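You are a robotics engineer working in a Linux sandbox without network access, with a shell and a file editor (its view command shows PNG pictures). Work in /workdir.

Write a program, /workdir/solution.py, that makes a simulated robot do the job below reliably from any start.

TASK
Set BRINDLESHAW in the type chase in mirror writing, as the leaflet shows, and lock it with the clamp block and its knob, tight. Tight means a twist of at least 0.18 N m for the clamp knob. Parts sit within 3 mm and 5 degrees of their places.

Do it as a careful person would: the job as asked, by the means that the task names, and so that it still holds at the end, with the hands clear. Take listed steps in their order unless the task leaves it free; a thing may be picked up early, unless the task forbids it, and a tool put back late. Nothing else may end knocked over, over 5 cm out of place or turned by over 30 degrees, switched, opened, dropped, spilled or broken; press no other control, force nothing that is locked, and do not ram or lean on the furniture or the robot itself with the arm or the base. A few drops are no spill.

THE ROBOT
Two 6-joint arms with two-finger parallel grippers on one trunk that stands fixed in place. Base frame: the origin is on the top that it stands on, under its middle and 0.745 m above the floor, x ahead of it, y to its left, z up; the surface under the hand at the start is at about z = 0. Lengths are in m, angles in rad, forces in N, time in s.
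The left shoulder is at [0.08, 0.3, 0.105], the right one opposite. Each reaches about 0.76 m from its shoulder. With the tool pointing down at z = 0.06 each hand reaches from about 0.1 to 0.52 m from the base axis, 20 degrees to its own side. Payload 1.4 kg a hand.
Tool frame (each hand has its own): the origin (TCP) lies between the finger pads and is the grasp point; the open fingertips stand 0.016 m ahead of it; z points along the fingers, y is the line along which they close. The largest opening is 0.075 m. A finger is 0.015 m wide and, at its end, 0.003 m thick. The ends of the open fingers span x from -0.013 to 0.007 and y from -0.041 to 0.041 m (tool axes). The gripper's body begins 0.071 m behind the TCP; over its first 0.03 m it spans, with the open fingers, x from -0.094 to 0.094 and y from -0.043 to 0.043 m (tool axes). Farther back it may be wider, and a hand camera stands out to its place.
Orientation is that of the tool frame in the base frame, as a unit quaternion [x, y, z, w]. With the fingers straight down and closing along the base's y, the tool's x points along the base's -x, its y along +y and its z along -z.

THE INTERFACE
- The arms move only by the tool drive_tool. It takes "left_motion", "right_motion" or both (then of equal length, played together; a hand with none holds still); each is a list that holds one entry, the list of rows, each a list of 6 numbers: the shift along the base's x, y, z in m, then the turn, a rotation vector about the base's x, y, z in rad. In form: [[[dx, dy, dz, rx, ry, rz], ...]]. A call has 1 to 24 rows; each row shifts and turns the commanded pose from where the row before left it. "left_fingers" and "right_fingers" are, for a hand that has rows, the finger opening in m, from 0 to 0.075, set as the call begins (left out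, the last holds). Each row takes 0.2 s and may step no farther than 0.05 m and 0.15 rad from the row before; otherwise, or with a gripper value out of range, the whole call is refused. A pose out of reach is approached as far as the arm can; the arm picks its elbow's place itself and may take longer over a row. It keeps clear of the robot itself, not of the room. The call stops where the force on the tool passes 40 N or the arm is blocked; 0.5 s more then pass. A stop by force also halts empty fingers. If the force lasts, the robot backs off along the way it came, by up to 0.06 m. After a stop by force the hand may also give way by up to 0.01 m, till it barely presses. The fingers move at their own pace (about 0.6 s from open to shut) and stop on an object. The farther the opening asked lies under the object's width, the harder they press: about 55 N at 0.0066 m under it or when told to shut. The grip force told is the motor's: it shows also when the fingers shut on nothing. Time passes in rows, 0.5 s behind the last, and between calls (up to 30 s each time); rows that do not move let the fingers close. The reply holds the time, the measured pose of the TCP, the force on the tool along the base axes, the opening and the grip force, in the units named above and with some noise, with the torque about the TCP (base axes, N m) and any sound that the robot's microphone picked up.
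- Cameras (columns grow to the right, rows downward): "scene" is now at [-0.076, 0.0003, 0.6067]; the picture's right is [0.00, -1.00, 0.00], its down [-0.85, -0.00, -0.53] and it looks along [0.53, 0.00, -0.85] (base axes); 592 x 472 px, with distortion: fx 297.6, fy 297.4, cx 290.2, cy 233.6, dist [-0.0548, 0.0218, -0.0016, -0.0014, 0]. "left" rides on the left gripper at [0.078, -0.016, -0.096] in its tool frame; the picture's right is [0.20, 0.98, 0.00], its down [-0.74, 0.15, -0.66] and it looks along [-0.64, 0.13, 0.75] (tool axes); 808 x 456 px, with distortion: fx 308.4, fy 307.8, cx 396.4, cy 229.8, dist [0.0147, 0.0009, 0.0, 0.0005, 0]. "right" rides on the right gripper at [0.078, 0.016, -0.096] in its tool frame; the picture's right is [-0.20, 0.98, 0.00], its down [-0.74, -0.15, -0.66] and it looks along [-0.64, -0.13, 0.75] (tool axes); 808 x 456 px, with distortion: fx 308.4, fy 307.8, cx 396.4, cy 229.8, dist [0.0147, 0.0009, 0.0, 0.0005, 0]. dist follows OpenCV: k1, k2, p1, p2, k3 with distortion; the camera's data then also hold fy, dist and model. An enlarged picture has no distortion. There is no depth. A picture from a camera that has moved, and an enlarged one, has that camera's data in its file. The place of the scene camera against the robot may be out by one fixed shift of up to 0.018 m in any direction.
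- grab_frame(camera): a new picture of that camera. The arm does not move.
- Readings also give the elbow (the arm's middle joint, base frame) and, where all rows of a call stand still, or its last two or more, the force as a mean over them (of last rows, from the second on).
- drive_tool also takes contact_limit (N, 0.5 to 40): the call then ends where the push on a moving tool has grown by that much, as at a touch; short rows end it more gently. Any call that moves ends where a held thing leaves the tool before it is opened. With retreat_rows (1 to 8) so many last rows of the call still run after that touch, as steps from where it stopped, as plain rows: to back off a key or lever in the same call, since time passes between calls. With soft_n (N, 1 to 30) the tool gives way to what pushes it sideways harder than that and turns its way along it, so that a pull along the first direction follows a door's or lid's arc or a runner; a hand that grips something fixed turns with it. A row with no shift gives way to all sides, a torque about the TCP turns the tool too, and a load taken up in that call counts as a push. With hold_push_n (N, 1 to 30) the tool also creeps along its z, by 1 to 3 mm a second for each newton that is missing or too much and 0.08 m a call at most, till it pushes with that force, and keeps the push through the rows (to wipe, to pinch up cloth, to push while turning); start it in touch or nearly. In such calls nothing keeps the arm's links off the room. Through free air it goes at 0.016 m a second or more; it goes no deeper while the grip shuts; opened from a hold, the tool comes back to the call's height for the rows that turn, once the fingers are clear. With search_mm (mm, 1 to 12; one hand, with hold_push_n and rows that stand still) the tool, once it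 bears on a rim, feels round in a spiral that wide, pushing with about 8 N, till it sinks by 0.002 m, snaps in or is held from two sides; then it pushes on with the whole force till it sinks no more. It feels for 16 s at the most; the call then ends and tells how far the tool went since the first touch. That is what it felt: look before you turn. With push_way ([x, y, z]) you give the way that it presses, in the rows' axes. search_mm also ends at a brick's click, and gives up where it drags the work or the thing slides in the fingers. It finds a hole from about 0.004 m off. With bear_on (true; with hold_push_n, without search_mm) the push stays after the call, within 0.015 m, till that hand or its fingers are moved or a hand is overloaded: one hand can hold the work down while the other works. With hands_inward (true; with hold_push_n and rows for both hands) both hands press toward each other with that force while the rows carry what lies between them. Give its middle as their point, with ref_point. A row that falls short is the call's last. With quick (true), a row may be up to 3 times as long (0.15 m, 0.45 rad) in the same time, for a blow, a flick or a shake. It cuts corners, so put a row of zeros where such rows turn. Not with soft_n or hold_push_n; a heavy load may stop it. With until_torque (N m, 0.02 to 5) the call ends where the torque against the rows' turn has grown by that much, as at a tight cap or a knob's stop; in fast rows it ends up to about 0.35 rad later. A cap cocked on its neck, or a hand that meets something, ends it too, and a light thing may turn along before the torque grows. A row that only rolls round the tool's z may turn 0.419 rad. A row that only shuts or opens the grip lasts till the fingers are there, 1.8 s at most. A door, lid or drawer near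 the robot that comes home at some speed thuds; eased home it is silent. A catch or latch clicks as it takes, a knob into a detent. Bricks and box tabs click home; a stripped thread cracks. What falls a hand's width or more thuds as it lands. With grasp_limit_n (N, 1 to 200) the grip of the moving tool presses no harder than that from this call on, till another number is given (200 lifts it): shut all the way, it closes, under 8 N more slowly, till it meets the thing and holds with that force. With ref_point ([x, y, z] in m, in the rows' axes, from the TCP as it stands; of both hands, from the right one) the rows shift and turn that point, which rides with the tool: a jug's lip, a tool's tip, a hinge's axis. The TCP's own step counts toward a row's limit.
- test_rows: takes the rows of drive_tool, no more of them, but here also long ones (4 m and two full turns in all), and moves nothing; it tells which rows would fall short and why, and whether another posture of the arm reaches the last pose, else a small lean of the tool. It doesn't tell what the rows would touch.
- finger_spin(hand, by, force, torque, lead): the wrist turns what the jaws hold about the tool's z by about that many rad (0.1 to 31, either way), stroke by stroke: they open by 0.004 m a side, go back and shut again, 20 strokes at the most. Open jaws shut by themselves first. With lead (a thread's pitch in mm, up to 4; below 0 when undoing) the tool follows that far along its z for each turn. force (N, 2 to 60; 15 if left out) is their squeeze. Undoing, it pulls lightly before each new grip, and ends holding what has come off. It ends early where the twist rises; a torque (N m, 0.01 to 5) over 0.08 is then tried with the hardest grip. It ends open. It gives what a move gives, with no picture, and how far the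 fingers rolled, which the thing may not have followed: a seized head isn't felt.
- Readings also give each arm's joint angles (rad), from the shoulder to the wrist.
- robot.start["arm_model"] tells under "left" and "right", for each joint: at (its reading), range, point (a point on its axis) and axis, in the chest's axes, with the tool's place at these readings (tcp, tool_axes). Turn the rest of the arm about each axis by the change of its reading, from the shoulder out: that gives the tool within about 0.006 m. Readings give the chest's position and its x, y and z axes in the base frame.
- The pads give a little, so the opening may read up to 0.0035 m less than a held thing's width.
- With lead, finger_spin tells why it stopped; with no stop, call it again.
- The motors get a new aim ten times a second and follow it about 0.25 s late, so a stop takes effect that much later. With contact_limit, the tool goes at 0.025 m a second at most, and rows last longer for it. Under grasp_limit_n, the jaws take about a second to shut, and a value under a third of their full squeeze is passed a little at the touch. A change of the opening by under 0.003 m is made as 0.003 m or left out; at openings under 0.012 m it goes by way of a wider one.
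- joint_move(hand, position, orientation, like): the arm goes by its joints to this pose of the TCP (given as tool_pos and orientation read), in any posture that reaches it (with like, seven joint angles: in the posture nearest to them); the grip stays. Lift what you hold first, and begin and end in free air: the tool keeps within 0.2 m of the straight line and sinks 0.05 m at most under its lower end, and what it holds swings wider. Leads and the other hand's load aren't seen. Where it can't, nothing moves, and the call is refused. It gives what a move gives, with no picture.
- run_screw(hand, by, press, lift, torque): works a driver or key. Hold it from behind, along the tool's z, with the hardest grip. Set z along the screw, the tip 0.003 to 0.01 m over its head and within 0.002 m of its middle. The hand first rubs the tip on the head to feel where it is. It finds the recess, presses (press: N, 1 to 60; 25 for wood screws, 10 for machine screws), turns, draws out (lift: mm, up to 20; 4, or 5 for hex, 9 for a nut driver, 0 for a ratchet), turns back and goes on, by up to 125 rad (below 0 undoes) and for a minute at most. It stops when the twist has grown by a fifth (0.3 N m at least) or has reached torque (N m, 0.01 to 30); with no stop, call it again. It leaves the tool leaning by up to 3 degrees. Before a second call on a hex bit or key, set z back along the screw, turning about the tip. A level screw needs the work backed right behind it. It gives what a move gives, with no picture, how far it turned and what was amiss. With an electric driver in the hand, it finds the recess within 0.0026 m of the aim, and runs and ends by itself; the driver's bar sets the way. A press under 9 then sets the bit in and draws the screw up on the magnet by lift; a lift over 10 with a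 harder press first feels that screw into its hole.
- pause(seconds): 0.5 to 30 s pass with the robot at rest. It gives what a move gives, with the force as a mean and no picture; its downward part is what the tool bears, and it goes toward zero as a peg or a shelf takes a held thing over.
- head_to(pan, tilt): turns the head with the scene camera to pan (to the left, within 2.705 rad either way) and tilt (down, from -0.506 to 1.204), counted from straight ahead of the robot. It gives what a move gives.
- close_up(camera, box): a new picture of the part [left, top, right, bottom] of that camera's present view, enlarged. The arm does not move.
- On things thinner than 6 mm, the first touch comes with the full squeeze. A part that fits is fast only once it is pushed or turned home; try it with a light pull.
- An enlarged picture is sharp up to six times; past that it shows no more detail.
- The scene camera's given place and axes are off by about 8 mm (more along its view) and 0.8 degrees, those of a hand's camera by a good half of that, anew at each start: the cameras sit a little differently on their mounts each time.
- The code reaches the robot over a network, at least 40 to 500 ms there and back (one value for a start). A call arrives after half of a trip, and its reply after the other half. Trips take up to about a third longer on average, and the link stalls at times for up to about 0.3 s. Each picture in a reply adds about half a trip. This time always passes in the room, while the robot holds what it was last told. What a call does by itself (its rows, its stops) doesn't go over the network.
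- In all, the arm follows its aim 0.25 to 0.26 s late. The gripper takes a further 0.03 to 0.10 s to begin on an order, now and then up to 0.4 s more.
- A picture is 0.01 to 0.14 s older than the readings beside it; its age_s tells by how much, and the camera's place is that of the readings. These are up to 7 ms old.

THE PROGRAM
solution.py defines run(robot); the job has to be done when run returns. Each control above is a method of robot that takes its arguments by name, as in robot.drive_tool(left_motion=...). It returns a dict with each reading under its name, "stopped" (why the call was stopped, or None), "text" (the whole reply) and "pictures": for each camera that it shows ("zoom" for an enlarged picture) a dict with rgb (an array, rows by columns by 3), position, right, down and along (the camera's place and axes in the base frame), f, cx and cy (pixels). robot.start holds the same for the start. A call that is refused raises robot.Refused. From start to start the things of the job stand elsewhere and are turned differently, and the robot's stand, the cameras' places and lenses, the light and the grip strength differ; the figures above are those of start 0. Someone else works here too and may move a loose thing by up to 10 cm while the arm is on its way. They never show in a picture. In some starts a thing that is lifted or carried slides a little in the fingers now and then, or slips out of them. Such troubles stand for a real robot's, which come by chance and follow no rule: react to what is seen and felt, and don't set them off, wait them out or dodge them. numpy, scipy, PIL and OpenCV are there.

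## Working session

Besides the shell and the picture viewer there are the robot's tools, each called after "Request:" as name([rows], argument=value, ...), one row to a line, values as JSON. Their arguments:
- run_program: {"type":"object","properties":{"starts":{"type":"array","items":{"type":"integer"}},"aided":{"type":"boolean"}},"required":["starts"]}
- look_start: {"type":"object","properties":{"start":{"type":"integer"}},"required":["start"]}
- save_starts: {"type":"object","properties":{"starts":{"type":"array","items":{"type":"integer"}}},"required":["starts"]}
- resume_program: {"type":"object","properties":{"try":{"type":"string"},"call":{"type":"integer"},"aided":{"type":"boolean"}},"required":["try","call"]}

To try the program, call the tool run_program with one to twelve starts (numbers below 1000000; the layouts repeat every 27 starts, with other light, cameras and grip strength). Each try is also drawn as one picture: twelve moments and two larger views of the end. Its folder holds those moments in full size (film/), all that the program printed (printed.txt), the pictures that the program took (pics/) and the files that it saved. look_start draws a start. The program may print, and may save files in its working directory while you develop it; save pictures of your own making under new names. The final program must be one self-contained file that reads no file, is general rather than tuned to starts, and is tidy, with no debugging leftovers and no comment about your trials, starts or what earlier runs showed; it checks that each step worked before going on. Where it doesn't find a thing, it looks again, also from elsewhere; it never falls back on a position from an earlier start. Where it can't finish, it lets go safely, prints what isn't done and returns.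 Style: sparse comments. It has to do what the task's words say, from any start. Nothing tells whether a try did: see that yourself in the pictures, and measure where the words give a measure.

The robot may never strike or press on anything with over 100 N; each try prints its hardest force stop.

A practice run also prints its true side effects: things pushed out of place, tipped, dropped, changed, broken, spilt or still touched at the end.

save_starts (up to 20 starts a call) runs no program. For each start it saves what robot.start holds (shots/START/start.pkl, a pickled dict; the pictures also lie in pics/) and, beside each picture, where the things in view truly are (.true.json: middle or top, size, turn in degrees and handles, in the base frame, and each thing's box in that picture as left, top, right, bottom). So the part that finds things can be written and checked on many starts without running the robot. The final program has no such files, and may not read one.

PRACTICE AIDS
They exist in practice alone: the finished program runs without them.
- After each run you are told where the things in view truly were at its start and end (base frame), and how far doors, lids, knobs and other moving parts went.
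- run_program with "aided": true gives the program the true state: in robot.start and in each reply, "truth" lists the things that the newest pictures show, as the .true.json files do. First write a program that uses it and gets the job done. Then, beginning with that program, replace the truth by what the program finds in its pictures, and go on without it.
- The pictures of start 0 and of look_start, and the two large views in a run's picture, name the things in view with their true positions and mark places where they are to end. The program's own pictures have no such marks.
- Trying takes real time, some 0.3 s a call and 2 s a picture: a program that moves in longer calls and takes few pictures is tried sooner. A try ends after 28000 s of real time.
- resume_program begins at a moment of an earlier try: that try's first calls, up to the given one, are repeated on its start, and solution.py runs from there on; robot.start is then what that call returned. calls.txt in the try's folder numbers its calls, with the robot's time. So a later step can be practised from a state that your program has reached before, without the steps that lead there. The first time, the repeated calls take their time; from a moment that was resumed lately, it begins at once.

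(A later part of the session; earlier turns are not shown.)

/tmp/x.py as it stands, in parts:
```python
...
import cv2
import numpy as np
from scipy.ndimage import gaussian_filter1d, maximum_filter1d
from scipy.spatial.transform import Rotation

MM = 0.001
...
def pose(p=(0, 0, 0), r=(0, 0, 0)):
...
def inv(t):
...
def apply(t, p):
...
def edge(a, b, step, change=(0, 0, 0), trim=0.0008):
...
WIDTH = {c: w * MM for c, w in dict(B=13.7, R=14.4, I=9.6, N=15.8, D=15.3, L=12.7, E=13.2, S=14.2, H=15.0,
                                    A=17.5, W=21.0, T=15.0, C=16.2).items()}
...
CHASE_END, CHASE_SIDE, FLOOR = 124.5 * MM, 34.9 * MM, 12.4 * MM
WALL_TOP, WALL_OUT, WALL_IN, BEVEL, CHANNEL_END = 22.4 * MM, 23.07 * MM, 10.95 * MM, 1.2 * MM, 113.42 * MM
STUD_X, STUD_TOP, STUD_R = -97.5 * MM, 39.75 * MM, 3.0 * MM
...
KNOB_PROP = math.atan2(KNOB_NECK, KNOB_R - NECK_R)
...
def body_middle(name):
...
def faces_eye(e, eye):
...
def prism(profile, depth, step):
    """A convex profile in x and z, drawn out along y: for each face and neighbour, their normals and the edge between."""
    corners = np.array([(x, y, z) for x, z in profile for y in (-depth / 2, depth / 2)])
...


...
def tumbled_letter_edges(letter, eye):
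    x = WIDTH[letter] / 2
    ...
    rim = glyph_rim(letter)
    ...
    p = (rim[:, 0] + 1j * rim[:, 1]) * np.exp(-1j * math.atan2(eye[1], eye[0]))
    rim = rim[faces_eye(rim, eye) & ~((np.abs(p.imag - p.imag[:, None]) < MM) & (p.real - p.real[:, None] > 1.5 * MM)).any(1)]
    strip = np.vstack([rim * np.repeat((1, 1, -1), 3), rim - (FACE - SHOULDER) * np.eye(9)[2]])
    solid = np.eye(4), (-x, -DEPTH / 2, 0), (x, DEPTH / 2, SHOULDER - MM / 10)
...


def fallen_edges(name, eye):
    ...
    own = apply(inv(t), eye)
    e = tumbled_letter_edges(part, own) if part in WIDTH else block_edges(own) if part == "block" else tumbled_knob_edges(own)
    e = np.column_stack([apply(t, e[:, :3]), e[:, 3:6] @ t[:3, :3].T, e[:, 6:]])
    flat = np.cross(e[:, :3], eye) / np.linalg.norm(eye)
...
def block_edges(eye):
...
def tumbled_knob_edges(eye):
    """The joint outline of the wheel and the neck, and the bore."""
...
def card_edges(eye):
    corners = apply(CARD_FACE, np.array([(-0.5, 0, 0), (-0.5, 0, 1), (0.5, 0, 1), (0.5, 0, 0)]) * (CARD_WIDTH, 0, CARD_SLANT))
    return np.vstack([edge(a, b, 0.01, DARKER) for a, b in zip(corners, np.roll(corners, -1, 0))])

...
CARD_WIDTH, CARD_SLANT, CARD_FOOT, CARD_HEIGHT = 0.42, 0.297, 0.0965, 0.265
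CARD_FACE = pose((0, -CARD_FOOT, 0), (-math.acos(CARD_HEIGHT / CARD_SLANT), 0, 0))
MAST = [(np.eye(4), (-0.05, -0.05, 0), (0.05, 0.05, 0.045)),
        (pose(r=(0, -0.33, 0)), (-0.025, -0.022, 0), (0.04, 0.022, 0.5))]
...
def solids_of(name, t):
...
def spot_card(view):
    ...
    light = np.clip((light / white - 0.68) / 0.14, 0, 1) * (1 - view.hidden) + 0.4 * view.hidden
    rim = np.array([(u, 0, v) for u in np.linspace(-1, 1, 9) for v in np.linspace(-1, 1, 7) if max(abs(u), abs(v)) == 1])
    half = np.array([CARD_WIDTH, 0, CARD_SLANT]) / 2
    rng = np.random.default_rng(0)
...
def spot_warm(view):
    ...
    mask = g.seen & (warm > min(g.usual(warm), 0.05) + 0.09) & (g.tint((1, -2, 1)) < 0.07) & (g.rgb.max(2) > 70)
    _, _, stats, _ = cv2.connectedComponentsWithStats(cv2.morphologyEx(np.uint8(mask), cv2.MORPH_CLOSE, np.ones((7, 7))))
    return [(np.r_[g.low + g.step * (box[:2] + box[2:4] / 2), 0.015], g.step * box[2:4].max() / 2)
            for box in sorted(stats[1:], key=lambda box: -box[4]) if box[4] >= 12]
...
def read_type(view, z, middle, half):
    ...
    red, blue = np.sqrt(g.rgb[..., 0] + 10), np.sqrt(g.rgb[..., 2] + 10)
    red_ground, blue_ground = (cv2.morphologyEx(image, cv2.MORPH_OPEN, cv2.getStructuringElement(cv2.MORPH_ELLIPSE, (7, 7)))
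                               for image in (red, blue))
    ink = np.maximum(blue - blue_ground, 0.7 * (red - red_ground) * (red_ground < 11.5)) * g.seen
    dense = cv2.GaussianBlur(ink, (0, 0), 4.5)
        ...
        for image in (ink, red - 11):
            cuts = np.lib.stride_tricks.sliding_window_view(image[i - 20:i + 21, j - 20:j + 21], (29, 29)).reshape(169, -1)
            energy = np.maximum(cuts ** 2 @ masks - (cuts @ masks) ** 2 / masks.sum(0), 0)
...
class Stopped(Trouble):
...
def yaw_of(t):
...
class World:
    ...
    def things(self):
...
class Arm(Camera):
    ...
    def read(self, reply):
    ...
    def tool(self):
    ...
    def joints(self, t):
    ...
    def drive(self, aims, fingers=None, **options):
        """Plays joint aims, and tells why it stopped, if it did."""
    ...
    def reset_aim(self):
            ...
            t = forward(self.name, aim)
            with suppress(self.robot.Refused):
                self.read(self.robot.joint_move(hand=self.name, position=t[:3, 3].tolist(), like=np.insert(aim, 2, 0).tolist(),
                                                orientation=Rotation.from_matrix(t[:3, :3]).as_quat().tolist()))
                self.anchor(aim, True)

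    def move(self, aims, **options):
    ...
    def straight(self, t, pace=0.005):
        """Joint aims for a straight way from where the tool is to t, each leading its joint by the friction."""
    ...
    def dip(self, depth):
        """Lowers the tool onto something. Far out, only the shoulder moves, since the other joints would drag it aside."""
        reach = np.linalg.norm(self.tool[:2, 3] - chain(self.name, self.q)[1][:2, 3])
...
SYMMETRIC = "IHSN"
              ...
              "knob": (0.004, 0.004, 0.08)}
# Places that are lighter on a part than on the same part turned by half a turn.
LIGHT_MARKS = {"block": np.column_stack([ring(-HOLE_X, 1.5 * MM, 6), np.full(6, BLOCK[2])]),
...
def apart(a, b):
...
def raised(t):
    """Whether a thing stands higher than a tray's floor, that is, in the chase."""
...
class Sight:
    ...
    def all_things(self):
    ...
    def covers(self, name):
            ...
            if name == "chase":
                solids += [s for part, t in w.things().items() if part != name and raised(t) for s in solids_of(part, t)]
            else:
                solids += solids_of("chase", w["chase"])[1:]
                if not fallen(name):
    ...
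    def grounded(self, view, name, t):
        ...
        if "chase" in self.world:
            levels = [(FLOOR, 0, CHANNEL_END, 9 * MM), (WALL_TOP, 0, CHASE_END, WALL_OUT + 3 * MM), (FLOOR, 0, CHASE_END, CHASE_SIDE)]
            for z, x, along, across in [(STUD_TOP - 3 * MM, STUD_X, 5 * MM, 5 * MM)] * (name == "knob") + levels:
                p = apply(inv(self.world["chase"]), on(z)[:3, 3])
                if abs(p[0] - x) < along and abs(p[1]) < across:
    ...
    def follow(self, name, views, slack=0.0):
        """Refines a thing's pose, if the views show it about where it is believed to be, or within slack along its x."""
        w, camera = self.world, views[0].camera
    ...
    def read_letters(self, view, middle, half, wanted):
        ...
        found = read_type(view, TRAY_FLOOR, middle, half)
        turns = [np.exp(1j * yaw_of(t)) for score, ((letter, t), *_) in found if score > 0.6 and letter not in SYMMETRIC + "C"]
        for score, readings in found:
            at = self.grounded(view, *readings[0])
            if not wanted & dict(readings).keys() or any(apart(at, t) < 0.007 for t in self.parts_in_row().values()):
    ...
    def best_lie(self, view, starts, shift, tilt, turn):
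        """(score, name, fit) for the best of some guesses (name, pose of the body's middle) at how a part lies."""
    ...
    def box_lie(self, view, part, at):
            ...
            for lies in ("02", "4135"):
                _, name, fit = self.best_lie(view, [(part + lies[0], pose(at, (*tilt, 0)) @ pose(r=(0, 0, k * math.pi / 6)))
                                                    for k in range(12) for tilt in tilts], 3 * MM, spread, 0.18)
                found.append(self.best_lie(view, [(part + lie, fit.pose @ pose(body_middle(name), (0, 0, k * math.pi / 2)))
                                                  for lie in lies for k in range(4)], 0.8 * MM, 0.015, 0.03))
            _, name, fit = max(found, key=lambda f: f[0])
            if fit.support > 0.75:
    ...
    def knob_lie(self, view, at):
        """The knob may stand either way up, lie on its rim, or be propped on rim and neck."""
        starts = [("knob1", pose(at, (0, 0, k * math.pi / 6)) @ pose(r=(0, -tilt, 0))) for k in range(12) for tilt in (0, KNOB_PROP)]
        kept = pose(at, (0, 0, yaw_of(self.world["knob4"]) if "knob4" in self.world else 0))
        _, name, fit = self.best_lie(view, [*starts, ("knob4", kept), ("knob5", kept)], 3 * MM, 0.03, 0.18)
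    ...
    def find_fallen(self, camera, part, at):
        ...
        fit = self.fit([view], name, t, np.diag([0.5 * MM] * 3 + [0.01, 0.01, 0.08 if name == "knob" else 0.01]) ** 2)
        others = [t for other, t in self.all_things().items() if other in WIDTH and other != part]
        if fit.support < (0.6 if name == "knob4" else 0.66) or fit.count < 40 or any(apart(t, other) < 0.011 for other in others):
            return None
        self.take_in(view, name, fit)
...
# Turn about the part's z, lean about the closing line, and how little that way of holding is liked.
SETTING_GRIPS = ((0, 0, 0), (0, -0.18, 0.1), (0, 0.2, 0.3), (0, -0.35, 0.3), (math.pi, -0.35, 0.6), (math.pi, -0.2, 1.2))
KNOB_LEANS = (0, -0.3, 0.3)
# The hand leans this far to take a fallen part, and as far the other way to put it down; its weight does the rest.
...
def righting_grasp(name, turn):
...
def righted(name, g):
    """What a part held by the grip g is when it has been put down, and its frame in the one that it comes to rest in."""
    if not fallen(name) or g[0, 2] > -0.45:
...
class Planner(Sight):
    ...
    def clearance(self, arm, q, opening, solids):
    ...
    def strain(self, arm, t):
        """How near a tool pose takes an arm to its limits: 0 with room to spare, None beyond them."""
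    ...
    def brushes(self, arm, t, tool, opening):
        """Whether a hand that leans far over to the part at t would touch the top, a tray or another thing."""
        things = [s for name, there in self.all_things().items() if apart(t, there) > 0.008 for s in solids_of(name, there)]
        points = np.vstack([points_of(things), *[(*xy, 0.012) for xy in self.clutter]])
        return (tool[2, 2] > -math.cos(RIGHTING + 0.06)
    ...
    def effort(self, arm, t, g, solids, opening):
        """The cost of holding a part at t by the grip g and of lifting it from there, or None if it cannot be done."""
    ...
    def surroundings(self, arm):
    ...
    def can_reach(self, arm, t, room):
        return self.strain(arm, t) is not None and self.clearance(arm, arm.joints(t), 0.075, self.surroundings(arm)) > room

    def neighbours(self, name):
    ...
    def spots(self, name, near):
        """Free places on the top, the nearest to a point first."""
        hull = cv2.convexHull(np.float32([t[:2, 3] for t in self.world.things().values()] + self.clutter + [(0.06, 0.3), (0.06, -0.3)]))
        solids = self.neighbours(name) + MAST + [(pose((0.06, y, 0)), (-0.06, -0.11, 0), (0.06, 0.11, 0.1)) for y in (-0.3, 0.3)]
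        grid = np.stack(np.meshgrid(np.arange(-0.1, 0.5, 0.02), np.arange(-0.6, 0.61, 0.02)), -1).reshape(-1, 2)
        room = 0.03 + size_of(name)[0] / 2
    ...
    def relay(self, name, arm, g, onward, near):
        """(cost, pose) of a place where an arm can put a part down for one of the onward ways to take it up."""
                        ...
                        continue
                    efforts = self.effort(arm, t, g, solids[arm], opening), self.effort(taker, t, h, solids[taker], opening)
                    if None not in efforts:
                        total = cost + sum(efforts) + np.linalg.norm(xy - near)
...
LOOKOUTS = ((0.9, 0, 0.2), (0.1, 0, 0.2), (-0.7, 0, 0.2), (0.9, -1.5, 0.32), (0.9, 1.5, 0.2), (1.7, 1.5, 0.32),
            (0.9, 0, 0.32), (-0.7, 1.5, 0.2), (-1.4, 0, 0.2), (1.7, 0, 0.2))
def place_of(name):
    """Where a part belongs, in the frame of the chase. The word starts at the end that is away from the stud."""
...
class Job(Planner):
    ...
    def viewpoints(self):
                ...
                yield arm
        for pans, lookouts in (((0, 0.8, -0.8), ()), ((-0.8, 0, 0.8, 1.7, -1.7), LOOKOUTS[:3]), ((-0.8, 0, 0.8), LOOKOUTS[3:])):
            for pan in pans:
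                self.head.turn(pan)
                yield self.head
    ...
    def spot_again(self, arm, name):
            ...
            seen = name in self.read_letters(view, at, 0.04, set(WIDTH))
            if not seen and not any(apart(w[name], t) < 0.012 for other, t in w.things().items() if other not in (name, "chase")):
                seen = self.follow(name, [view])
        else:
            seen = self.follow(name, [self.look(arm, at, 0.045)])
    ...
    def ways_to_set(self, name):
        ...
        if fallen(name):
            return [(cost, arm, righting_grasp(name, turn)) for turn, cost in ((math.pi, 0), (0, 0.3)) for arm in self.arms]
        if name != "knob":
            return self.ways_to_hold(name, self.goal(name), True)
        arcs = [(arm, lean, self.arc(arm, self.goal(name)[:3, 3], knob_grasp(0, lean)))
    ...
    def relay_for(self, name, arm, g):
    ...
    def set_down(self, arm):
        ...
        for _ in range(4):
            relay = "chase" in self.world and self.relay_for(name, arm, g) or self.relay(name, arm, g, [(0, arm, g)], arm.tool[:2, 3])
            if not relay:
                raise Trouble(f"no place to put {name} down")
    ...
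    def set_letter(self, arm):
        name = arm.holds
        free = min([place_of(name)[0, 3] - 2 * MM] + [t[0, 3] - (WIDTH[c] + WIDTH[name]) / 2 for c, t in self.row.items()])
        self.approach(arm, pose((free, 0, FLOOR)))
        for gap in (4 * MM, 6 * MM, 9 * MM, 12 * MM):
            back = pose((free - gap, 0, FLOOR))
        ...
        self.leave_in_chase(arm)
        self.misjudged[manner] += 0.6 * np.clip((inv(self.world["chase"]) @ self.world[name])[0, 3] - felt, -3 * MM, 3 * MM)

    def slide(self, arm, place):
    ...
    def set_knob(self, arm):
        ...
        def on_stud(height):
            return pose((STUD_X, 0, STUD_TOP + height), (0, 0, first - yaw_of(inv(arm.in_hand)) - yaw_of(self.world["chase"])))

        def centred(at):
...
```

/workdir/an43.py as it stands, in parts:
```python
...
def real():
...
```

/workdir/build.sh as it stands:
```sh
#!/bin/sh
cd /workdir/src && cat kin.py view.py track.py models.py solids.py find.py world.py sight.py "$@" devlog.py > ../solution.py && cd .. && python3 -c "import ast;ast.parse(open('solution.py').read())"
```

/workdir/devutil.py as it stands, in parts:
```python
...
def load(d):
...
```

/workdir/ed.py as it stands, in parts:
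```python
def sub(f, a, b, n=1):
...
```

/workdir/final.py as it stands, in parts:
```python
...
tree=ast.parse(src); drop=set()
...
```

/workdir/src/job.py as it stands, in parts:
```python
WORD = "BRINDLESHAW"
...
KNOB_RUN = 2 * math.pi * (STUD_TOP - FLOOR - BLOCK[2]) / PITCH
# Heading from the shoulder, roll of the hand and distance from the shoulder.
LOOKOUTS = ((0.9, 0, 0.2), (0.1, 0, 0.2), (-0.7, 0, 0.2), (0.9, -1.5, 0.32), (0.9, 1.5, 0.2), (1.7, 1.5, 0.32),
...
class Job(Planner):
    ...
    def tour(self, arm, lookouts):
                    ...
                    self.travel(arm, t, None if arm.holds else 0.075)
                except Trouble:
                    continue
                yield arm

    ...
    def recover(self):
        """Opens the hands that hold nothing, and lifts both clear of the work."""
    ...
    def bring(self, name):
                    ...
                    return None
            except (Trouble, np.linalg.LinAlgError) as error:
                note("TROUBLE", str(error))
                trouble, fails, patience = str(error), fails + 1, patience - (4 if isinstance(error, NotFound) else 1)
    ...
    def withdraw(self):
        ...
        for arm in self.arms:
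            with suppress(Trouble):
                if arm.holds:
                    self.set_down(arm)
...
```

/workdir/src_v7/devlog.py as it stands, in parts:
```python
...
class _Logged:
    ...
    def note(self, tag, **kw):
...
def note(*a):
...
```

```bash
cd /workdir && python3 - <<'E'
from ed import sub
sub('models.py','''    """A convex profile in x and z, drawn out along y: for each face and neighbour, their normals and the edge between."""''',
 '''    """A convex profile in x and z, drawn out along y: the normals of any two faces that meet, and their edge."""''')
sub('models.py','''    rim = rim[faces_eye(rim, eye) & ~((np.abs(p.imag - p.imag[:, None]) < MM) & (p.real - p.real[:, None] > 1.5 * MM)).any(1)]
''','''    behind = ((np.abs(p.imag - p.imag[:, None]) < MM) & (p.real - p.real[:, None] > 1.5 * MM)).any(1)
    rim = rim[faces_eye(rim, eye) & ~behind]
''')
sub('models.py','''    e = tumbled_letter_edges(part, own) if part in WIDTH else block_edges(own) if part == "block" else tumbled_knob_edges(own)
''','''    if part in WIDTH:
        e = tumbled_letter_edges(part, own)
    else:
        e = block_edges(own) if part == "block" else tumbled_knob_edges(own)
''')
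sub('models.py','''    corners = apply(CARD_FACE, np.array([(-0.5, 0, 0), (-0.5, 0, 1), (0.5, 0, 1), (0.5, 0, 0)]) * (CARD_WIDTH, 0, CARD_SLANT))
''','''    unit = np.array([(-0.5, 0, 0), (-0.5, 0, 1), (0.5, 0, 1), (0.5, 0, 0)])
    corners = apply(CARD_FACE, unit * (CARD_WIDTH, 0, CARD_SLANT))
''')
sub('find.py','''    rim = np.array([(u, 0, v) for u in np.linspace(-1, 1, 9) for v in np.linspace(-1, 1, 7) if max(abs(u), abs(v)) == 1])
''','''    rim = np.array([(u, 0, v) for u in np.linspace(-1, 1, 9) for v in np.linspace(-1, 1, 7) if 1 in (abs(u), abs(v))])
''')
sub('find.py','''    _, _, stats, _ = cv2.connectedComponentsWithStats(cv2.morphologyEx(np.uint8(mask), cv2.MORPH_CLOSE, np.ones((7, 7))))
''','''    stats = cv2.connectedComponentsWithStats(cv2.morphologyEx(np.uint8(mask), cv2.MORPH_CLOSE, np.ones((7, 7))))[2]
''')
sub('find.py','''    red_ground, blue_ground = (cv2.morphologyEx(image, cv2.MORPH_OPEN, cv2.getStructuringElement(cv2.MORPH_ELLIPSE, (7, 7)))
                               for image in (red, blue))
''','''    disc = cv2.getStructuringElement(cv2.MORPH_ELLIPSE, (7, 7))
    red_ground, blue_ground = (cv2.morphologyEx(image, cv2.MORPH_OPEN, disc) for image in (red, blue))
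''')
sub('find.py','np.lib.stride_tricks.sliding_window_view(','sliding_window_view(')
sub('kin.py','''import numpy as np
''','''import numpy as np
from numpy.lib.stride_tricks import sliding_window_view
''')
sub('world.py','''            with suppress(self.robot.Refused):
                self.read(self.robot.joint_move(hand=self.name, position=t[:3, 3].tolist(), like=np.insert(aim, 2, 0).tolist(),
                                                orientation=Rotation.from_matrix(t[:3, :3]).as_quat().tolist()))
''','''            with suppress(self.robot.Refused):
                self.read(self.robot.joint_move(
                    hand=self.name, position=t[:3, 3].tolist(), like=np.insert(aim, 2, 0).tolist(),
                    orientation=Rotation.from_matrix(t[:3, :3]).as_quat().tolist()))
''')
sub('world.py','''Far out, only the shoulder moves, since the other joints would drag it aside.''','''Far out, only the shoulder moves; other joints would drag it aside.''')
sub('sight.py','''                solids += [s for part, t in w.things().items() if part != name and raised(t) for s in solids_of(part, t)]
''','''                solids += [s for part, t in w.things().items() if part != name and raised(t)
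                           for s in solids_of(part, t)]
''')
sub('sight.py','''            levels = [(FLOOR, 0, CHANNEL_END, 9 * MM), (WALL_TOP, 0, CHASE_END, WALL_OUT + 3 * MM), (FLOOR, 0, CHASE_END, CHASE_SIDE)]
            for z, x, along, across in [(STUD_TOP - 3 * MM, STUD_X, 5 * MM, 5 * MM)] * (name == "knob") + levels:
''','''            for z, x, along, across in CHASE_LEVELS[name != "knob":]:
''')
sub('sight.py','''# Places that are lighter''','''# Height, middle, half length and half width of the stud, the channel, the walls and the base.
CHASE_LEVELS = ((STUD_TOP - 3 * MM, STUD_X, 5 * MM, 5 * MM), (FLOOR, 0, CHANNEL_END, 9 * MM),
                (WALL_TOP, 0, CHASE_END, WALL_OUT + 3 * MM), (FLOOR, 0, CHASE_END, CHASE_SIDE))
# Places that are lighter''')
sub('sight.py','''if the views show it about where it is believed to be, or within slack along its x.''','''if the views show it about where it is believed to be, give or take slack along x.''')
sub('sight.py','''        turns = [np.exp(1j * yaw_of(t)) for score, ((letter, t), *_) in found if score > 0.6 and letter not in SYMMETRIC + "C"]
''','''        turns = [np.exp(1j * yaw_of(t)) for score, ((letter, t), *_) in found
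                 if score > 0.6 and letter not in SYMMETRIC + "C"]
''')
sub('sight.py','''                _, name, fit = self.best_lie(view, [(part + lies[0], pose(at, (*tilt, 0)) @ pose(r=(0, 0, k * math.pi / 6)))
                                                    for k in range(12) for tilt in tilts], 3 * MM, spread, 0.18)
                found.append(self.best_lie(view, [(part + lie, fit.pose @ pose(body_middle(name), (0, 0, k * math.pi / 2)))
                                                  for lie in lies for k in range(4)], 0.8 * MM, 0.015, 0.03))
''','''                rough = [(part + lies[0], pose(at, (*tilt, 0)) @ pose(r=(0, 0, k * math.pi / 6)))
                         for k in range(12) for tilt in tilts]
                _, name, fit = self.best_lie(view, rough, 3 * MM, spread, 0.18)
                fine = [(part + lie, fit.pose @ pose(body_middle(name), (0, 0, k * math.pi / 2)))
                        for lie in lies for k in range(4)]
                found.append(self.best_lie(view, fine, 0.8 * MM, 0.015, 0.03))
''')
sub('sight.py','''@ pose(r=(0, -tilt, 0))) for k in range(12) for tilt in (0, KNOB_PROP)]''','''@ pose(r=(0, -tilt, 0)))
                  for k in range(12) for tilt in (0, KNOB_PROP)]''')
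sub('sight.py','''        others = [t for other, t in self.all_things().items() if other in WIDTH and other != part]
        if fit.support < (0.6 if name == "knob4" else 0.66) or fit.count < 40 or any(apart(t, other) < 0.011 for other in others):
''','''        taken = any(apart(t, there) < 0.011 for other, there in self.all_things().items()
                    if other in WIDTH and other != part)
        if taken or fit.support < (0.6 if name == "knob4" else 0.66) or fit.count < 40:
''')
sub('plan.py','''(0, -0.35, 0.3), (math.pi, -0.35, 0.6), (math.pi, -0.2, 1.2))''','''(0, -0.35, 0.3),
                 (math.pi, -0.35, 0.6), (math.pi, -0.2, 1.2))''')
sub('plan.py','''"""What a part held by the grip g is when it has been put down, and its frame in the one that it comes to rest in."""''','''"""The name of a part held by the grip g once it is put down, and its frame in the one that it comes to rest in."""''')
sub('plan.py','''if apart(t, there) > 0.008 for s in solids_of(name, there)]''','''if apart(t, there) > 0.008
                  for s in solids_of(name, there)]''')
sub('plan.py','''        return self.strain(arm, t) is not None and self.clearance(arm, arm.joints(t), 0.075, self.surroundings(arm)) > room
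''','''        return (self.strain(arm, t) is not None
                and self.clearance(arm, arm.joints(t), 0.075, self.surroundings(arm)) > room)
''')
sub('plan.py','''        hull = cv2.convexHull(np.float32([t[:2, 3] for t in self.world.things().values()] + self.clutter + [(0.06, 0.3), (0.06, -0.3)]))
        solids = self.neighbours(name) + MAST + [(pose((0.06, y, 0)), (-0.06, -0.11, 0), (0.06, 0.11, 0.1)) for y in (-0.3, 0.3)]
''','''        feet = [(0.06, 0.3), (0.06, -0.3)]
        hull = cv2.convexHull(np.float32([t[:2, 3] for t in self.world.things().values()] + self.clutter + feet))
        solids = self.neighbours(name) + MAST + [(pose((*xy, 0)), (-0.06, -0.11, 0), (0.06, 0.11, 0.1)) for xy in feet]
''')
sub('plan.py','''                    efforts = self.effort(arm, t, g, solids[arm], opening), self.effort(taker, t, h, solids[taker], opening)
''','''                    efforts = [self.effort(a, t, grip, solids[a], opening) for a, grip in ((arm, g), (taker, h))]
''')
sub('job.py','''        for pans, lookouts in (((0, 0.8, -0.8), ()), ((-0.8, 0, 0.8, 1.7, -1.7), LOOKOUTS[:3]), ((-0.8, 0, 0.8), LOOKOUTS[3:])):
''','''        for pans, lookouts in (((0, 0.8, -0.8), ()), ((-0.8, 0, 0.8, 1.7, -1.7), LOOKOUTS[:3]),
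                               ((-0.8, 0, 0.8), LOOKOUTS[3:])):
''')
sub('job.py','''            if not seen and not any(apart(w[name], t) < 0.012 for other, t in w.things().items() if other not in (name, "chase")):
''','''            if not seen and not any(apart(w[name], t) < 0.012 for other, t in w.things().items()
                                    if other not in (name, "chase")):
''')
sub('job.py','''            return [(cost, arm, righting_grasp(name, turn)) for turn, cost in ((math.pi, 0), (0, 0.3)) for arm in self.arms]
''','''            return [(cost, arm, righting_grasp(name, turn))
                    for turn, cost in ((math.pi, 0), (0, 0.3)) for arm in self.arms]
''')
sub('job.py','''            relay = "chase" in self.world and self.relay_for(name, arm, g) or self.relay(name, arm, g, [(0, arm, g)], arm.tool[:2, 3])
''','''            relay = ("chase" in self.world and self.relay_for(name, arm, g)
                     or self.relay(name, arm, g, [(0, arm, g)], arm.tool[:2, 3]))
''')
sub('job.py','''        free = min([place_of(name)[0, 3] - 2 * MM] + [t[0, 3] - (WIDTH[c] + WIDTH[name]) / 2 for c, t in self.row.items()])
''','''        free = min([place_of(name)[0, 3] - 2 * MM]
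                   + [t[0, 3] - (WIDTH[c] + WIDTH[name]) / 2 for c, t in self.row.items()])
''')
sub('job.py','''        self.misjudged[manner] += 0.6 * np.clip((inv(self.world["chase"]) @ self.world[name])[0, 3] - felt, -3 * MM, 3 * MM)
''','''        seen = (inv(self.world["chase"]) @ self.world[name])[0, 3]
        self.misjudged[manner] += 0.6 * np.clip(seen - felt, -3 * MM, 3 * MM)
''')
sub('job.py','''            return pose((STUD_X, 0, STUD_TOP + height), (0, 0, first - yaw_of(inv(arm.in_hand)) - yaw_of(self.world["chase"])))
''','''            turn = first - yaw_of(inv(arm.in_hand)) - yaw_of(self.world["chase"])
            return pose((STUD_X, 0, STUD_TOP + height), (0, 0, turn))
''')
E
python3 final.py /tmp/x.py; awk 'length>120 {print NR": "length": "$0}' /tmp/x.py; cat > lint.py <<'E'
"""unused names / undefined globals"""
import ast,sys,re,builtins,symtable
src=open(sys.argv[1]).read(); tree=ast.parse(src)
top=set()
for n in tree.body:
    if isinstance(n,(ast.FunctionDef,ast.ClassDef)): top.add(n.name)
    elif isinstance(n,ast.Assign): top|={m.id for t in n.targets for m in ast.walk(t) if isinstance(m,ast.Name)}
    elif isinstance(n,(ast.Import,ast.ImportFrom)): top|={a.asname or a.name for a in n.names}
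loads={n.id for n in ast.walk(tree) if isinstance(n,ast.Name) and isinstance(n.ctx,ast.Load)}
print('unused top',sorted(top-loads))
attrs={n.attr for n in ast.walk(tree) if isinstance(n,ast.Attribute) and isinstance(n.ctx,ast.Load)}
print('unused methods',[f.name for c in tree.body if isinstance(c,ast.ClassDef) for f in c.body if isinstance(f,ast.FunctionDef) and f.name not in attrs and not f.name.startswith('__')])
print('unused attrs',{n.attr for n in ast.walk(tree) if isinstance(n,ast.Attribute) and isinstance(n.ctx,ast.Store)}-attrs)
def walk(t):
    for s in t.get_symbols():
        if s.is_global() and s.is_referenced() and s.get_name() not in top and not hasattr(builtins,s.get_name()): print('undefined',s.get_name(),t.get_name())
    for c in t.get_children(): walk(c)
walk(symtable.symtable(src,'x','exec'))
for f in ast.walk(tree):
    if isinstance(f,ast.FunctionDef):
        st={n.id for n in ast.walk(f) if isinstance(n,ast.Name) and isinstance(n.ctx,ast.Store)}|{a.arg for a in f.args.args}
        ld={n.id for n in ast.walk(f) if isinstance(n,ast.Name) and isinstance(n.ctx,ast.Load)}
        if st-ld-{'_','self'}: print('unused in',f.name,st-ld-{'_','self'})
E
python3 lint.py /tmp/x.py
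```

```text
2215 lines; longest 120
unused top ['run']
unused methods []
unused attrs set()
undefined c top
undefined w top
undefined pitch top
undefined turn top
undefined a top
undefined b top
unused in card_edges {'eye'}
```

```bash
cd /workdir && cat > an61.py <<'E'
import pickle,glob,numpy as np
for d in sorted(glob.glob('runs/0*_start*')):
    try: f=open(d+'/log.pkl','rb')
    except Exception: continue
    grip={}; chase=None; picks=0
    while True:
        try: n,name,args,r=pickle.load(f)
        except Exception: break
        for t in r.get('truth') or []:
            if 'chase' in t['name']: chase=np.array(t['centre'])
        if 't' not in r: continue
        for h in ('left','right'):
            if h+'_grip_force' not in r: continue
            if r[h+'_grip_force']>25 and r[h+'_gripper_width']>0.005 and h not in grip: grip[h]=(r['t'],np.array(r[h+'_tool_pos']),r[h+'_gripper_width']); picks+=1
            if r.get('stopped') and 'left the tool' in r['stopped'] and h+' hand' in r['stopped'] and h in grip and 'until_torque' not in args:
                p=np.array(r[h+'_tool_pos'])
                print(d[5:],n,'pick',picks,'w %.3f after %.1f s, moved %.0f up %.0f'%(grip[h][2],r['t']-grip[h][0],1e3*np.linalg.norm((p-grip[h][1])[:2]),1e3*(p-grip[h][1])[2]),'to chase',None if chase is None else round(1e3*np.linalg.norm((p-chase)[:2])))
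            if r[h+'_grip_force']<5: grip.pop(h,None)
E
python3 an61.py
```

```text
016_start2 186 pick 2 w 0.014 after 11.7 s, moved 120 up 47 to chase 133
019_start2 574 pick 16 w 0.020 after 2.1 s, moved 1 up 55 to chase 121
020_start13 114 pick 2 w 0.020 after 4.0 s, moved 45 up 50 to chase 241
020_start17 300 pick 7 w 0.020 after 2.7 s, moved 1 up 55 to chase 66
020_start9 435 pick 11 w 0.020 after 10.2 s, moved 50 up 58 to chase 40
023_start9 112 pick 2 w 0.020 after 1.7 s, moved 1 up 50 to chase 242
024_start9 368 pick 13 w 0.020 after 1.7 s, moved 1 up 52 to chase 141
027_start58 147 pick 3 w 0.020 after 5.5 s, moved 134 up 58 to chase 226
027_start58 239 pick 6 w 0.020 after 3.9 s, moved 124 up 48 to chase 248
027_start58 452 pick 13 w 0.020 after 1.6 s, moved 2 up 48 to chase 310
027_start65 62 pick 1 w 0.020 after 1.5 s, moved 0 up 46 to chase 359
027_start65 113 pick 3 w 0.020 after 1.6 s, moved 1 up 48 to chase 263
```

```bash
cd /workdir && python3 - <<'E'
from ed import sub
sub('job.py','''            except (Trouble, np.linalg.LinAlgError) as error:''','''            except SETBACKS as error:''')
sub('job.py','''note("TROUBLE", str(error))''','''note("TROUBLE", repr(error), *[__import__("traceback").format_exc()] * (not isinstance(error, Trouble)))''')
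sub('job.py','''    except Trouble:
        job.recover()
    for k''','''    except SETBACKS:
        job.recover()
    for k''')
sub('job.py','''            with suppress(Trouble):
                if arm.holds:''','''            with suppress(*SETBACKS):
                if arm.holds:''')
sub('job.py','''# Heading from''','''SETBACKS = Trouble, ValueError, LookupError
# Heading from''')
E
cat > src/droptest2.py <<'E'


_rng = np.random.default_rng()
_todo = set(_rng.choice(list(WORD), 4, replace=False)) | {n for n in ("block", "knob") if _rng.random() < 0.5}
_approach = Job.approach


def _dropping(self, arm, t):
    _approach(self, arm, t)
    name = arm.holds
    if name in _todo:
        _todo.discard(name)
        off = np.array([_rng.uniform(-0.025, 0.012), _rng.uniform(-0.016, 0.016), 0]) * _rng.choice([0.25, 1, 1])
        note("DROPPING", name, off * 1e3)
        arm.drive(arm.straight(pose(self.world["chase"][:3, :3] @ off) @ arm.tool, 0.01))
        arm.grip(arm.opening + 0.012)
        raise Stopped("test drop")


Job.approach = _dropping
E
./build.sh plan.py job.py droptest2.py
```

```text
(no output)
```

Request:
run_program(starts=[81,84,88,93,96,99], aided=true)

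```text
start 81: the program ran to its end; ended at 635 s after 272 calls; force stops 0; side effects: none; picture: runs/029_start81/film.png
truly, at the start (base frame, m): type chase middle [0.193, 0.12, 0.02], turned -75.0 degrees; letter b type middle [0.209, -0.255, 0.016], turned -101.0 degrees; letter r type middle [0.389, 0.195, 0.016], turned -91.0 degrees; letter i type middle [0.336, 0.271, 0.016], turned -91.0 degrees; letter n type middle [0.219, -0.206, 0.016], turned -101.0 degrees; letter d type middle [0.272, -0.217, 0.016], turned -101.0 degrees; letter l type middle [0.262, -0.266, 0.016], turned -101.0 degrees; letter e type middle [0.391, 0.345, 0.016], turned -91.0 degrees; letter s type middle [0.282, -0.168, 0.016], turned -101.0 degrees; letter h type middle [0.39, 0.245, 0.016], turned -91.0 degrees; letter a type middle [0.337, 0.321, 0.016], turned -91.0 degrees; letter w type middle [0.336, 0.221, 0.016], turned -91.0 degrees; clamp block middle [0.419, -0.031, 0.011], turned 20.0 degrees; clamp knob middle [0.241, -0.074, 0.009], turned 82.0 degrees; letter t type middle [0.391, 0.295, 0.016], turned -91.0 degrees; left type tray middle [0.363, 0.27, 0.006], turned -91.0 degrees
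truly, at the end (base frame, m): type chase middle [0.194, 0.12, 0.02], turned -75.0 degrees; letter b type middle [0.221, 0.018, 0.024], turned -75.0 degrees; letter r type middle [0.216, 0.049, 0.024], turned 15.0 degrees; letter i type middle [0.336, 0.271, 0.016], turned -91.0 degrees; letter n type middle [0.219, -0.206, 0.016], turned -101.0 degrees; letter d type middle [0.272, -0.217, 0.016], turned -101.0 degrees; letter l type middle [0.262, -0.266, 0.016], turned -101.0 degrees; letter e type middle [0.391, 0.345, 0.016], turned -91.0 degrees; letter s type middle [0.282, -0.168, 0.016], turned -101.0 degrees; letter h type middle [0.39, 0.245, 0.016], turned -91.0 degrees; letter a type middle [0.337, 0.321, 0.016], turned -91.0 degrees; letter w type middle [0.336, 0.221, 0.016], turned -91.0 degrees; clamp block middle [0.419, -0.031, 0.011], turned 20.0 degrees; clamp knob middle [0.241, -0.074, 0.009], turned 82.0 degrees; letter c type middle [0.252, -0.315, 0.016], turned -101.0 degrees; right type tray middle [0.24, -0.236, 0.006], turned -101.0 degrees
Not done: R, I, N, D, L, E, S, H, A, W, block, knob (the fingers do not get down around R0).
real seconds 615 cpu 147 calls 272 troubles at [81, 162, 174, 186, 196, 204, 212, 227, 239, 249, 260]

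start 84: the program ran to its end; ended at 2221 s after 1222 calls; force stops 0; side effects: none; picture: runs/029_start84/film.png
truly, at the start (base frame, m): type chase middle [0.226, -0.002, 0.02], turned 34.0 degrees; letter b type middle [0.263, -0.308, 0.016], turned -82.0 degrees; letter r type middle [0.408, 0.223, 0.016], turned -91.0 degrees; letter i type middle [0.355, 0.299, 0.016], turned -91.0 degrees; letter n type middle [0.256, -0.259, 0.016], turned -82.0 degrees; letter d type middle [0.31, -0.251, 0.016], turned -82.0 degrees; letter l type middle [0.317, -0.301, 0.016], turned -82.0 degrees; letter e type middle [0.411, 0.373, 0.016], turned -91.0 degrees; letter s type middle [0.303, -0.202, 0.016], turned -82.0 degrees; letter h type middle [0.409, 0.273, 0.016], turned -91.0 degrees; letter a type middle [0.356, 0.349, 0.016], turned -91.0 degrees; letter w type middle [0.355, 0.249, 0.016], turned -91.0 degrees; clamp block middle [0.413, -0.1, 0.011], turned -58.0 degrees; clamp knob middle [-0.005, -0.146, 0.009], turned 95.0 degrees; letter t type middle [0.41, 0.323, 0.016], turned -91.0 degrees; left type tray middle [0.382, 0.299, 0.006], turned -91.0 degrees
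truly, at the end (base frame, m): type chase middle [0.226, -0.002, 0.02], turned 34.0 degrees; letter b type middle [0.314, 0.057, 0.024], turned 34.0 degrees; letter r type middle [0.302, 0.049, 0.024], turned 34.0 degrees; letter i type middle [0.292, 0.043, 0.024], turned 34.0 degrees; letter n type middle [0.28, 0.035, 0.024], turned 34.0 degrees; letter d type middle [0.268, 0.026, 0.024], turned 34.0 degrees; letter l type middle [0.256, 0.019, 0.024], turned 34.0 degrees; letter e type middle [0.245, 0.011, 0.024], turned 34.0 degrees; letter s type middle [0.234, 0.003, 0.024], turned 34.0 degrees; letter h type middle [0.222, -0.005, 0.024], turned 34.0 degrees; letter a type middle [0.208, -0.014, 0.024], turned 34.0 degrees; letter w type middle [0.192, -0.024, 0.024], turned 34.0 degrees; clamp block middle [0.157, -0.047, 0.023], turned 34.0 degrees; clamp knob middle [0.202, -0.175, 0.016], turned 60.0 degrees; letter c type middle [0.324, -0.35, 0.016], turned -82.0 degrees; right type tray middle [0.287, -0.28, 0.006], turned -82.0 degrees
Not done: knob (no arm can take knob1).
real seconds 1873 cpu 346 calls 1222 troubles at [120, 134, 394, 485, 520, 526, 639, 652, 735, 796, 992, 1038, 1134, 1159, 1185, 1200, 1202, 1204, 1206, 1208, 1210, 1212]

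start 88: the program ran to its end; ended at 1191 s after 744 calls; force stops 0; side effects: none; picture: runs/029_start88/film.png
truly, at the start (base frame, m): type chase middle [0.243, 0.211, 0.02], turned -82.0 degrees; letter b type middle [0.131, -0.079, 0.016], turned -87.0 degrees; letter i type middle [0.2, 0.485, 0.016], turned -74.0 degrees; letter n type middle [0.129, -0.029, 0.016], turned -87.0 degrees; letter d type middle [0.182, -0.026, 0.016], turned -87.0 degrees; letter l type middle [0.185, -0.076, 0.016], turned -87.0 degrees; letter e type middle [0.231, 0.571, 0.016], turned -74.0 degrees; letter s type middle [0.18, 0.024, 0.016], turned -87.0 degrees; letter a type middle [0.186, 0.533, 0.016], turned -74.0 degrees; clamp block middle [0.427, 0.262, 0.011], turned -117.0 degrees; clamp knob middle [0.379, 0.164, 0.009], turned 48.0 degrees; leaflet middle [0.588, 0.197, 0.133], turned -89.0 degrees; left type tray middle [0.226, 0.492, 0.006], turned -74.0 degrees; letter c type middle [0.187, -0.126, 0.016], turned -87.0 degrees; letter t type middle [0.245, 0.523, 0.016], turned -74.0 degrees; right type tray middle [0.157, -0.052, 0.006], turned -87.0 degrees
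truly, at the end (base frame, m): type chase middle [0.243, 0.211, 0.02], turned -82.0 degrees; letter b type middle [0.257, 0.106, 0.024], turned -82.0 degrees; letter r type middle [0.255, 0.12, 0.024], turned -82.0 degrees; letter i type middle [0.254, 0.132, 0.024], turned -82.0 degrees; letter n type middle [0.252, 0.145, 0.024], turned -82.0 degrees; letter d type middle [0.25, 0.16, 0.024], turned -82.0 degrees; letter l type middle [0.248, 0.174, 0.024], turned -81.0 degrees; letter e type middle [0.246, 0.187, 0.024], turned -81.0 degrees; letter s type middle [0.244, 0.2, 0.024], turned -81.0 degrees; letter h type middle [0.242, 0.215, 0.024], turned -81.0 degrees; letter a type middle [0.236, 0.252, 0.027], turned -82.0 degrees; letter w type middle [0.213, 0.436, 0.016], turned -74.0 degrees; clamp block middle [0.427, 0.262, 0.011], turned -117.0 degrees; clamp knob middle [0.379, 0.164, 0.009], turned 48.0 degrees; left type tray middle [0.226, 0.492, 0.006], turned -74.0 degrees; letter c type middle [0.187, -0.126, 0.016], turned -87.0 degrees
Not done: A, W, block, knob (A lies another way up).
real seconds 1135 cpu 208 calls 744 troubles at [184, 262, 296, 317, 339, 556, 649, 658, 667, 676, 685, 696, 705, 714, 723, 734]

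start 93: the program ran to its end; ended at 1231 s after 709 calls; force stops 0; side effects: none; picture: runs/029_start93/film.png
truly, at the start (base frame, m): type chase middle [0.183, 0.163, 0.02], turned -99.0 degrees; letter b type middle [0.132, -0.146, 0.016], turned -90.0 degrees; letter r type middle [0.179, 0.449, 0.016], turned -121.0 degrees; letter i type middle [0.171, 0.541, 0.016], turned -121.0 degrees; letter n type middle [0.132, -0.096, 0.016], turned -90.0 degrees; letter d type middle [0.186, -0.096, 0.016], turned -90.0 degrees; letter l type middle [0.186, -0.146, 0.016], turned -90.0 degrees; letter e type middle [0.256, 0.578, 0.016], turned -121.0 degrees; letter s type middle [0.186, -0.046, 0.016], turned -90.0 degrees; letter h type middle [0.205, 0.492, 0.016], turned -121.0 degrees; letter a type middle [0.196, 0.584, 0.016], turned -121.0 degrees; letter w type middle [0.146, 0.498, 0.016], turned -121.0 degrees; clamp block middle [0.388, 0.33, 0.011], turned -108.0 degrees; clamp knob middle [0.305, 0.061, 0.009], turned 63.0 degrees; leaflet middle [0.548, 0.276, 0.133], turned -96.0 degrees; letter c type middle [0.185, -0.196, 0.016], turned -90.0 degrees
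truly, at the end (base frame, m): type chase middle [0.183, 0.163, 0.02], turned -99.0 degrees; letter b type middle [0.166, 0.059, 0.024], turned -100.0 degrees; letter r type middle [0.168, 0.073, 0.024], turned -100.0 degrees; letter i type middle [0.17, 0.084, 0.024], turned 80.0 degrees; letter n type middle [0.172, 0.097, 0.024], turned -100.0 degrees; letter d type middle [0.174, 0.112, 0.024], turned -100.0 degrees; letter l type middle [0.177, 0.126, 0.024], turned -100.0 degrees; letter e type middle [0.179, 0.139, 0.024], turned -100.0 degrees; letter s type middle [0.181, 0.153, 0.024], turned -100.0 degrees; letter h type middle [0.126, 0.203, 0.011], turned -99.0 degrees; clamp block middle [0.388, 0.33, 0.011], turned -108.0 degrees; clamp knob middle [0.305, 0.061, 0.009], turned 63.0 degrees; left type tray middle [0.194, 0.527, 0.006], turned -121.0 degrees; letter c type middle [0.186, -0.196, 0.016], turned -90.0 degrees; right type tray middle [0.159, -0.121, 0.006], turned -90.0 degrees; leaflet middle [0.548, 0.276, 0.133], turned -96.0 degrees
Not done: H, A, W, block, knob (no arm can take H3).
real seconds 1093 cpu 137 calls 709 troubles at [195, 231, 322, 347, 575, 675, 682, 684, 686, 688, 690, 692, 694, 696, 698]

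start 96: the program ran to its end; ended at 1968 s after 1299 calls; force stops 0; side effects: none; picture: runs/029_start96/film.png
truly, at the start (base frame, m): type chase middle [0.151, 0.075, 0.02], turned -100.0 degrees; letter b type middle [0.312, -0.317, 0.016], turned -56.0 degrees; letter r type middle [0.271, 0.319, 0.016], turned -95.0 degrees; letter n type middle [0.284, -0.276, 0.016], turned -56.0 degrees; letter d type middle [0.329, -0.246, 0.016], turned -56.0 degrees; letter l type middle [0.357, -0.287, 0.016], turned -56.0 degrees; letter e type middle [0.284, 0.469, 0.016], turned -95.0 degrees; letter s type middle [0.301, -0.204, 0.016], turned -56.0 degrees; letter h type middle [0.275, 0.369, 0.016], turned -95.0 degrees; letter w type middle [0.219, 0.349, 0.016], turned -95.0 degrees; clamp block middle [0.402, 0.206, 0.011], turned 151.0 degrees; clamp knob middle [0.353, 0.143, 0.009], turned -129.0 degrees; letter c type middle [0.385, -0.329, 0.016], turned -56.0 degrees; right type tray middle [0.321, -0.281, 0.006], turned -56.0 degrees; letter t type middle [0.28, 0.419, 0.016], turned -95.0 degrees; left type tray middle [0.251, 0.396, 0.006], turned -95.0 degrees
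truly, at the end (base frame, m): type chase middle [0.151, 0.075, 0.02], turned -100.0 degrees; letter b type middle [0.133, -0.03, 0.024], turned -100.0 degrees; letter r type middle [0.136, -0.016, 0.024], turned -100.0 degrees; letter i type middle [0.137, -0.004, 0.024], turned -100.0 degrees; letter n type middle [0.139, 0.009, 0.024], turned -100.0 degrees; letter d type middle [0.137, 0.012, 0.047], turned -100.0 degrees; letter l type middle [0.357, -0.287, 0.016], turned -56.0 degrees; letter e type middle [0.284, 0.469, 0.016], turned -95.0 degrees; letter s type middle [0.301, -0.204, 0.016], turned -56.0 degrees; letter h type middle [0.275, 0.369, 0.016], turned -95.0 degrees; letter a type middle [0.228, 0.448, 0.016], turned -95.0 degrees; letter w type middle [0.219, 0.349, 0.016], turned -95.0 degrees; clamp block middle [0.402, 0.206, 0.011], turned 151.0 degrees; clamp knob middle [0.353, 0.143, 0.009], turned -129.0 degrees; letter t type middle [0.28, 0.419, 0.016], turned -95.0 degrees; left type tray middle [0.251, 0.396, 0.006], turned -95.0 degrees
Not done: D, L, E, S, H, A, W, block, knob (not found: D).
real seconds 1960 cpu 556 calls 1299 troubles at [99, 116, 124, 130, 269, 278, 335, 343, 400, 410, 426, 471, 496, 623, 759, 888, 1085, 1290]

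start 99: the program ran to its end; ended at 721 s after 408 calls; force stops 0; side effects: none; picture: runs/029_start99/film.png
truly, at the start (base frame, m): type chase middle [0.245, -0.218, 0.02], turned 124.0 degrees; letter b type middle [0.202, 0.132, 0.016], turned 79.0 degrees; letter r type middle [0.06, -0.459, 0.016], turned 94.0 degrees; letter i type middle [0.119, -0.53, 0.016], turned 94.0 degrees; letter n type middle [0.192, 0.083, 0.016], turned 79.0 degrees; letter d type middle [0.139, 0.094, 0.016], turned 79.0 degrees; letter l type middle [0.149, 0.143, 0.016], turned 79.0 degrees; letter e type middle [0.07, -0.608, 0.016], turned 94.0 degrees; letter s type middle [0.129, 0.045, 0.016], turned 79.0 degrees; letter h type middle [0.064, -0.508, 0.016], turned 94.0 degrees; letter a type middle [0.122, -0.58, 0.016], turned 94.0 degrees; letter w type middle [0.116, -0.48, 0.016], turned 94.0 degrees; clamp knob middle [0.06, -0.094, 0.009], turned -91.0 degrees; letter c type middle [0.159, 0.192, 0.016], turned 79.0 degrees; right type tray middle [0.17, 0.113, 0.006], turned 79.0 degrees; left type tray middle [0.092, -0.532, 0.006], turned 94.0 degrees
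truly, at the end (base frame, m): type chase middle [0.245, -0.218, 0.02], turned 124.0 degrees; letter b type middle [0.185, -0.131, 0.024], turned 124.0 degrees; letter r type middle [0.193, -0.143, 0.024], turned 124.0 degrees; letter i type middle [0.2, -0.152, 0.024], turned 125.0 degrees; letter n type middle [0.207, -0.163, 0.024], turned 125.0 degrees; letter d type middle [0.216, -0.176, 0.024], turned 125.0 degrees; letter l type middle [0.228, -0.195, 0.027], turned 122.0 degrees; letter e type middle [0.07, -0.608, 0.016], turned 94.0 degrees; letter s type middle [0.129, 0.045, 0.016], turned 79.0 degrees; letter h type middle [0.064, -0.508, 0.016], turned 94.0 degrees; letter a type middle [0.122, -0.58, 0.016], turned 94.0 degrees; letter w type middle [0.116, -0.48, 0.016], turned 94.0 degrees; clamp block middle [0.216, -0.404, 0.011], turned 151.0 degrees; clamp knob middle [0.06, -0.094, 0.009], turned -91.0 degrees; left type tray middle [0.092, -0.532, 0.006], turned 94.0 degrees; letter t type middle [0.067, -0.558, 0.016], turned 94.0 degrees
Not done: L, E, S, H, A, W, block, knob (no arm can take L).
real seconds 670 cpu 62 calls 408 troubles at [82, 150, 374, 381, 383, 385, 387, 389, 391, 393, 395, 397]
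```

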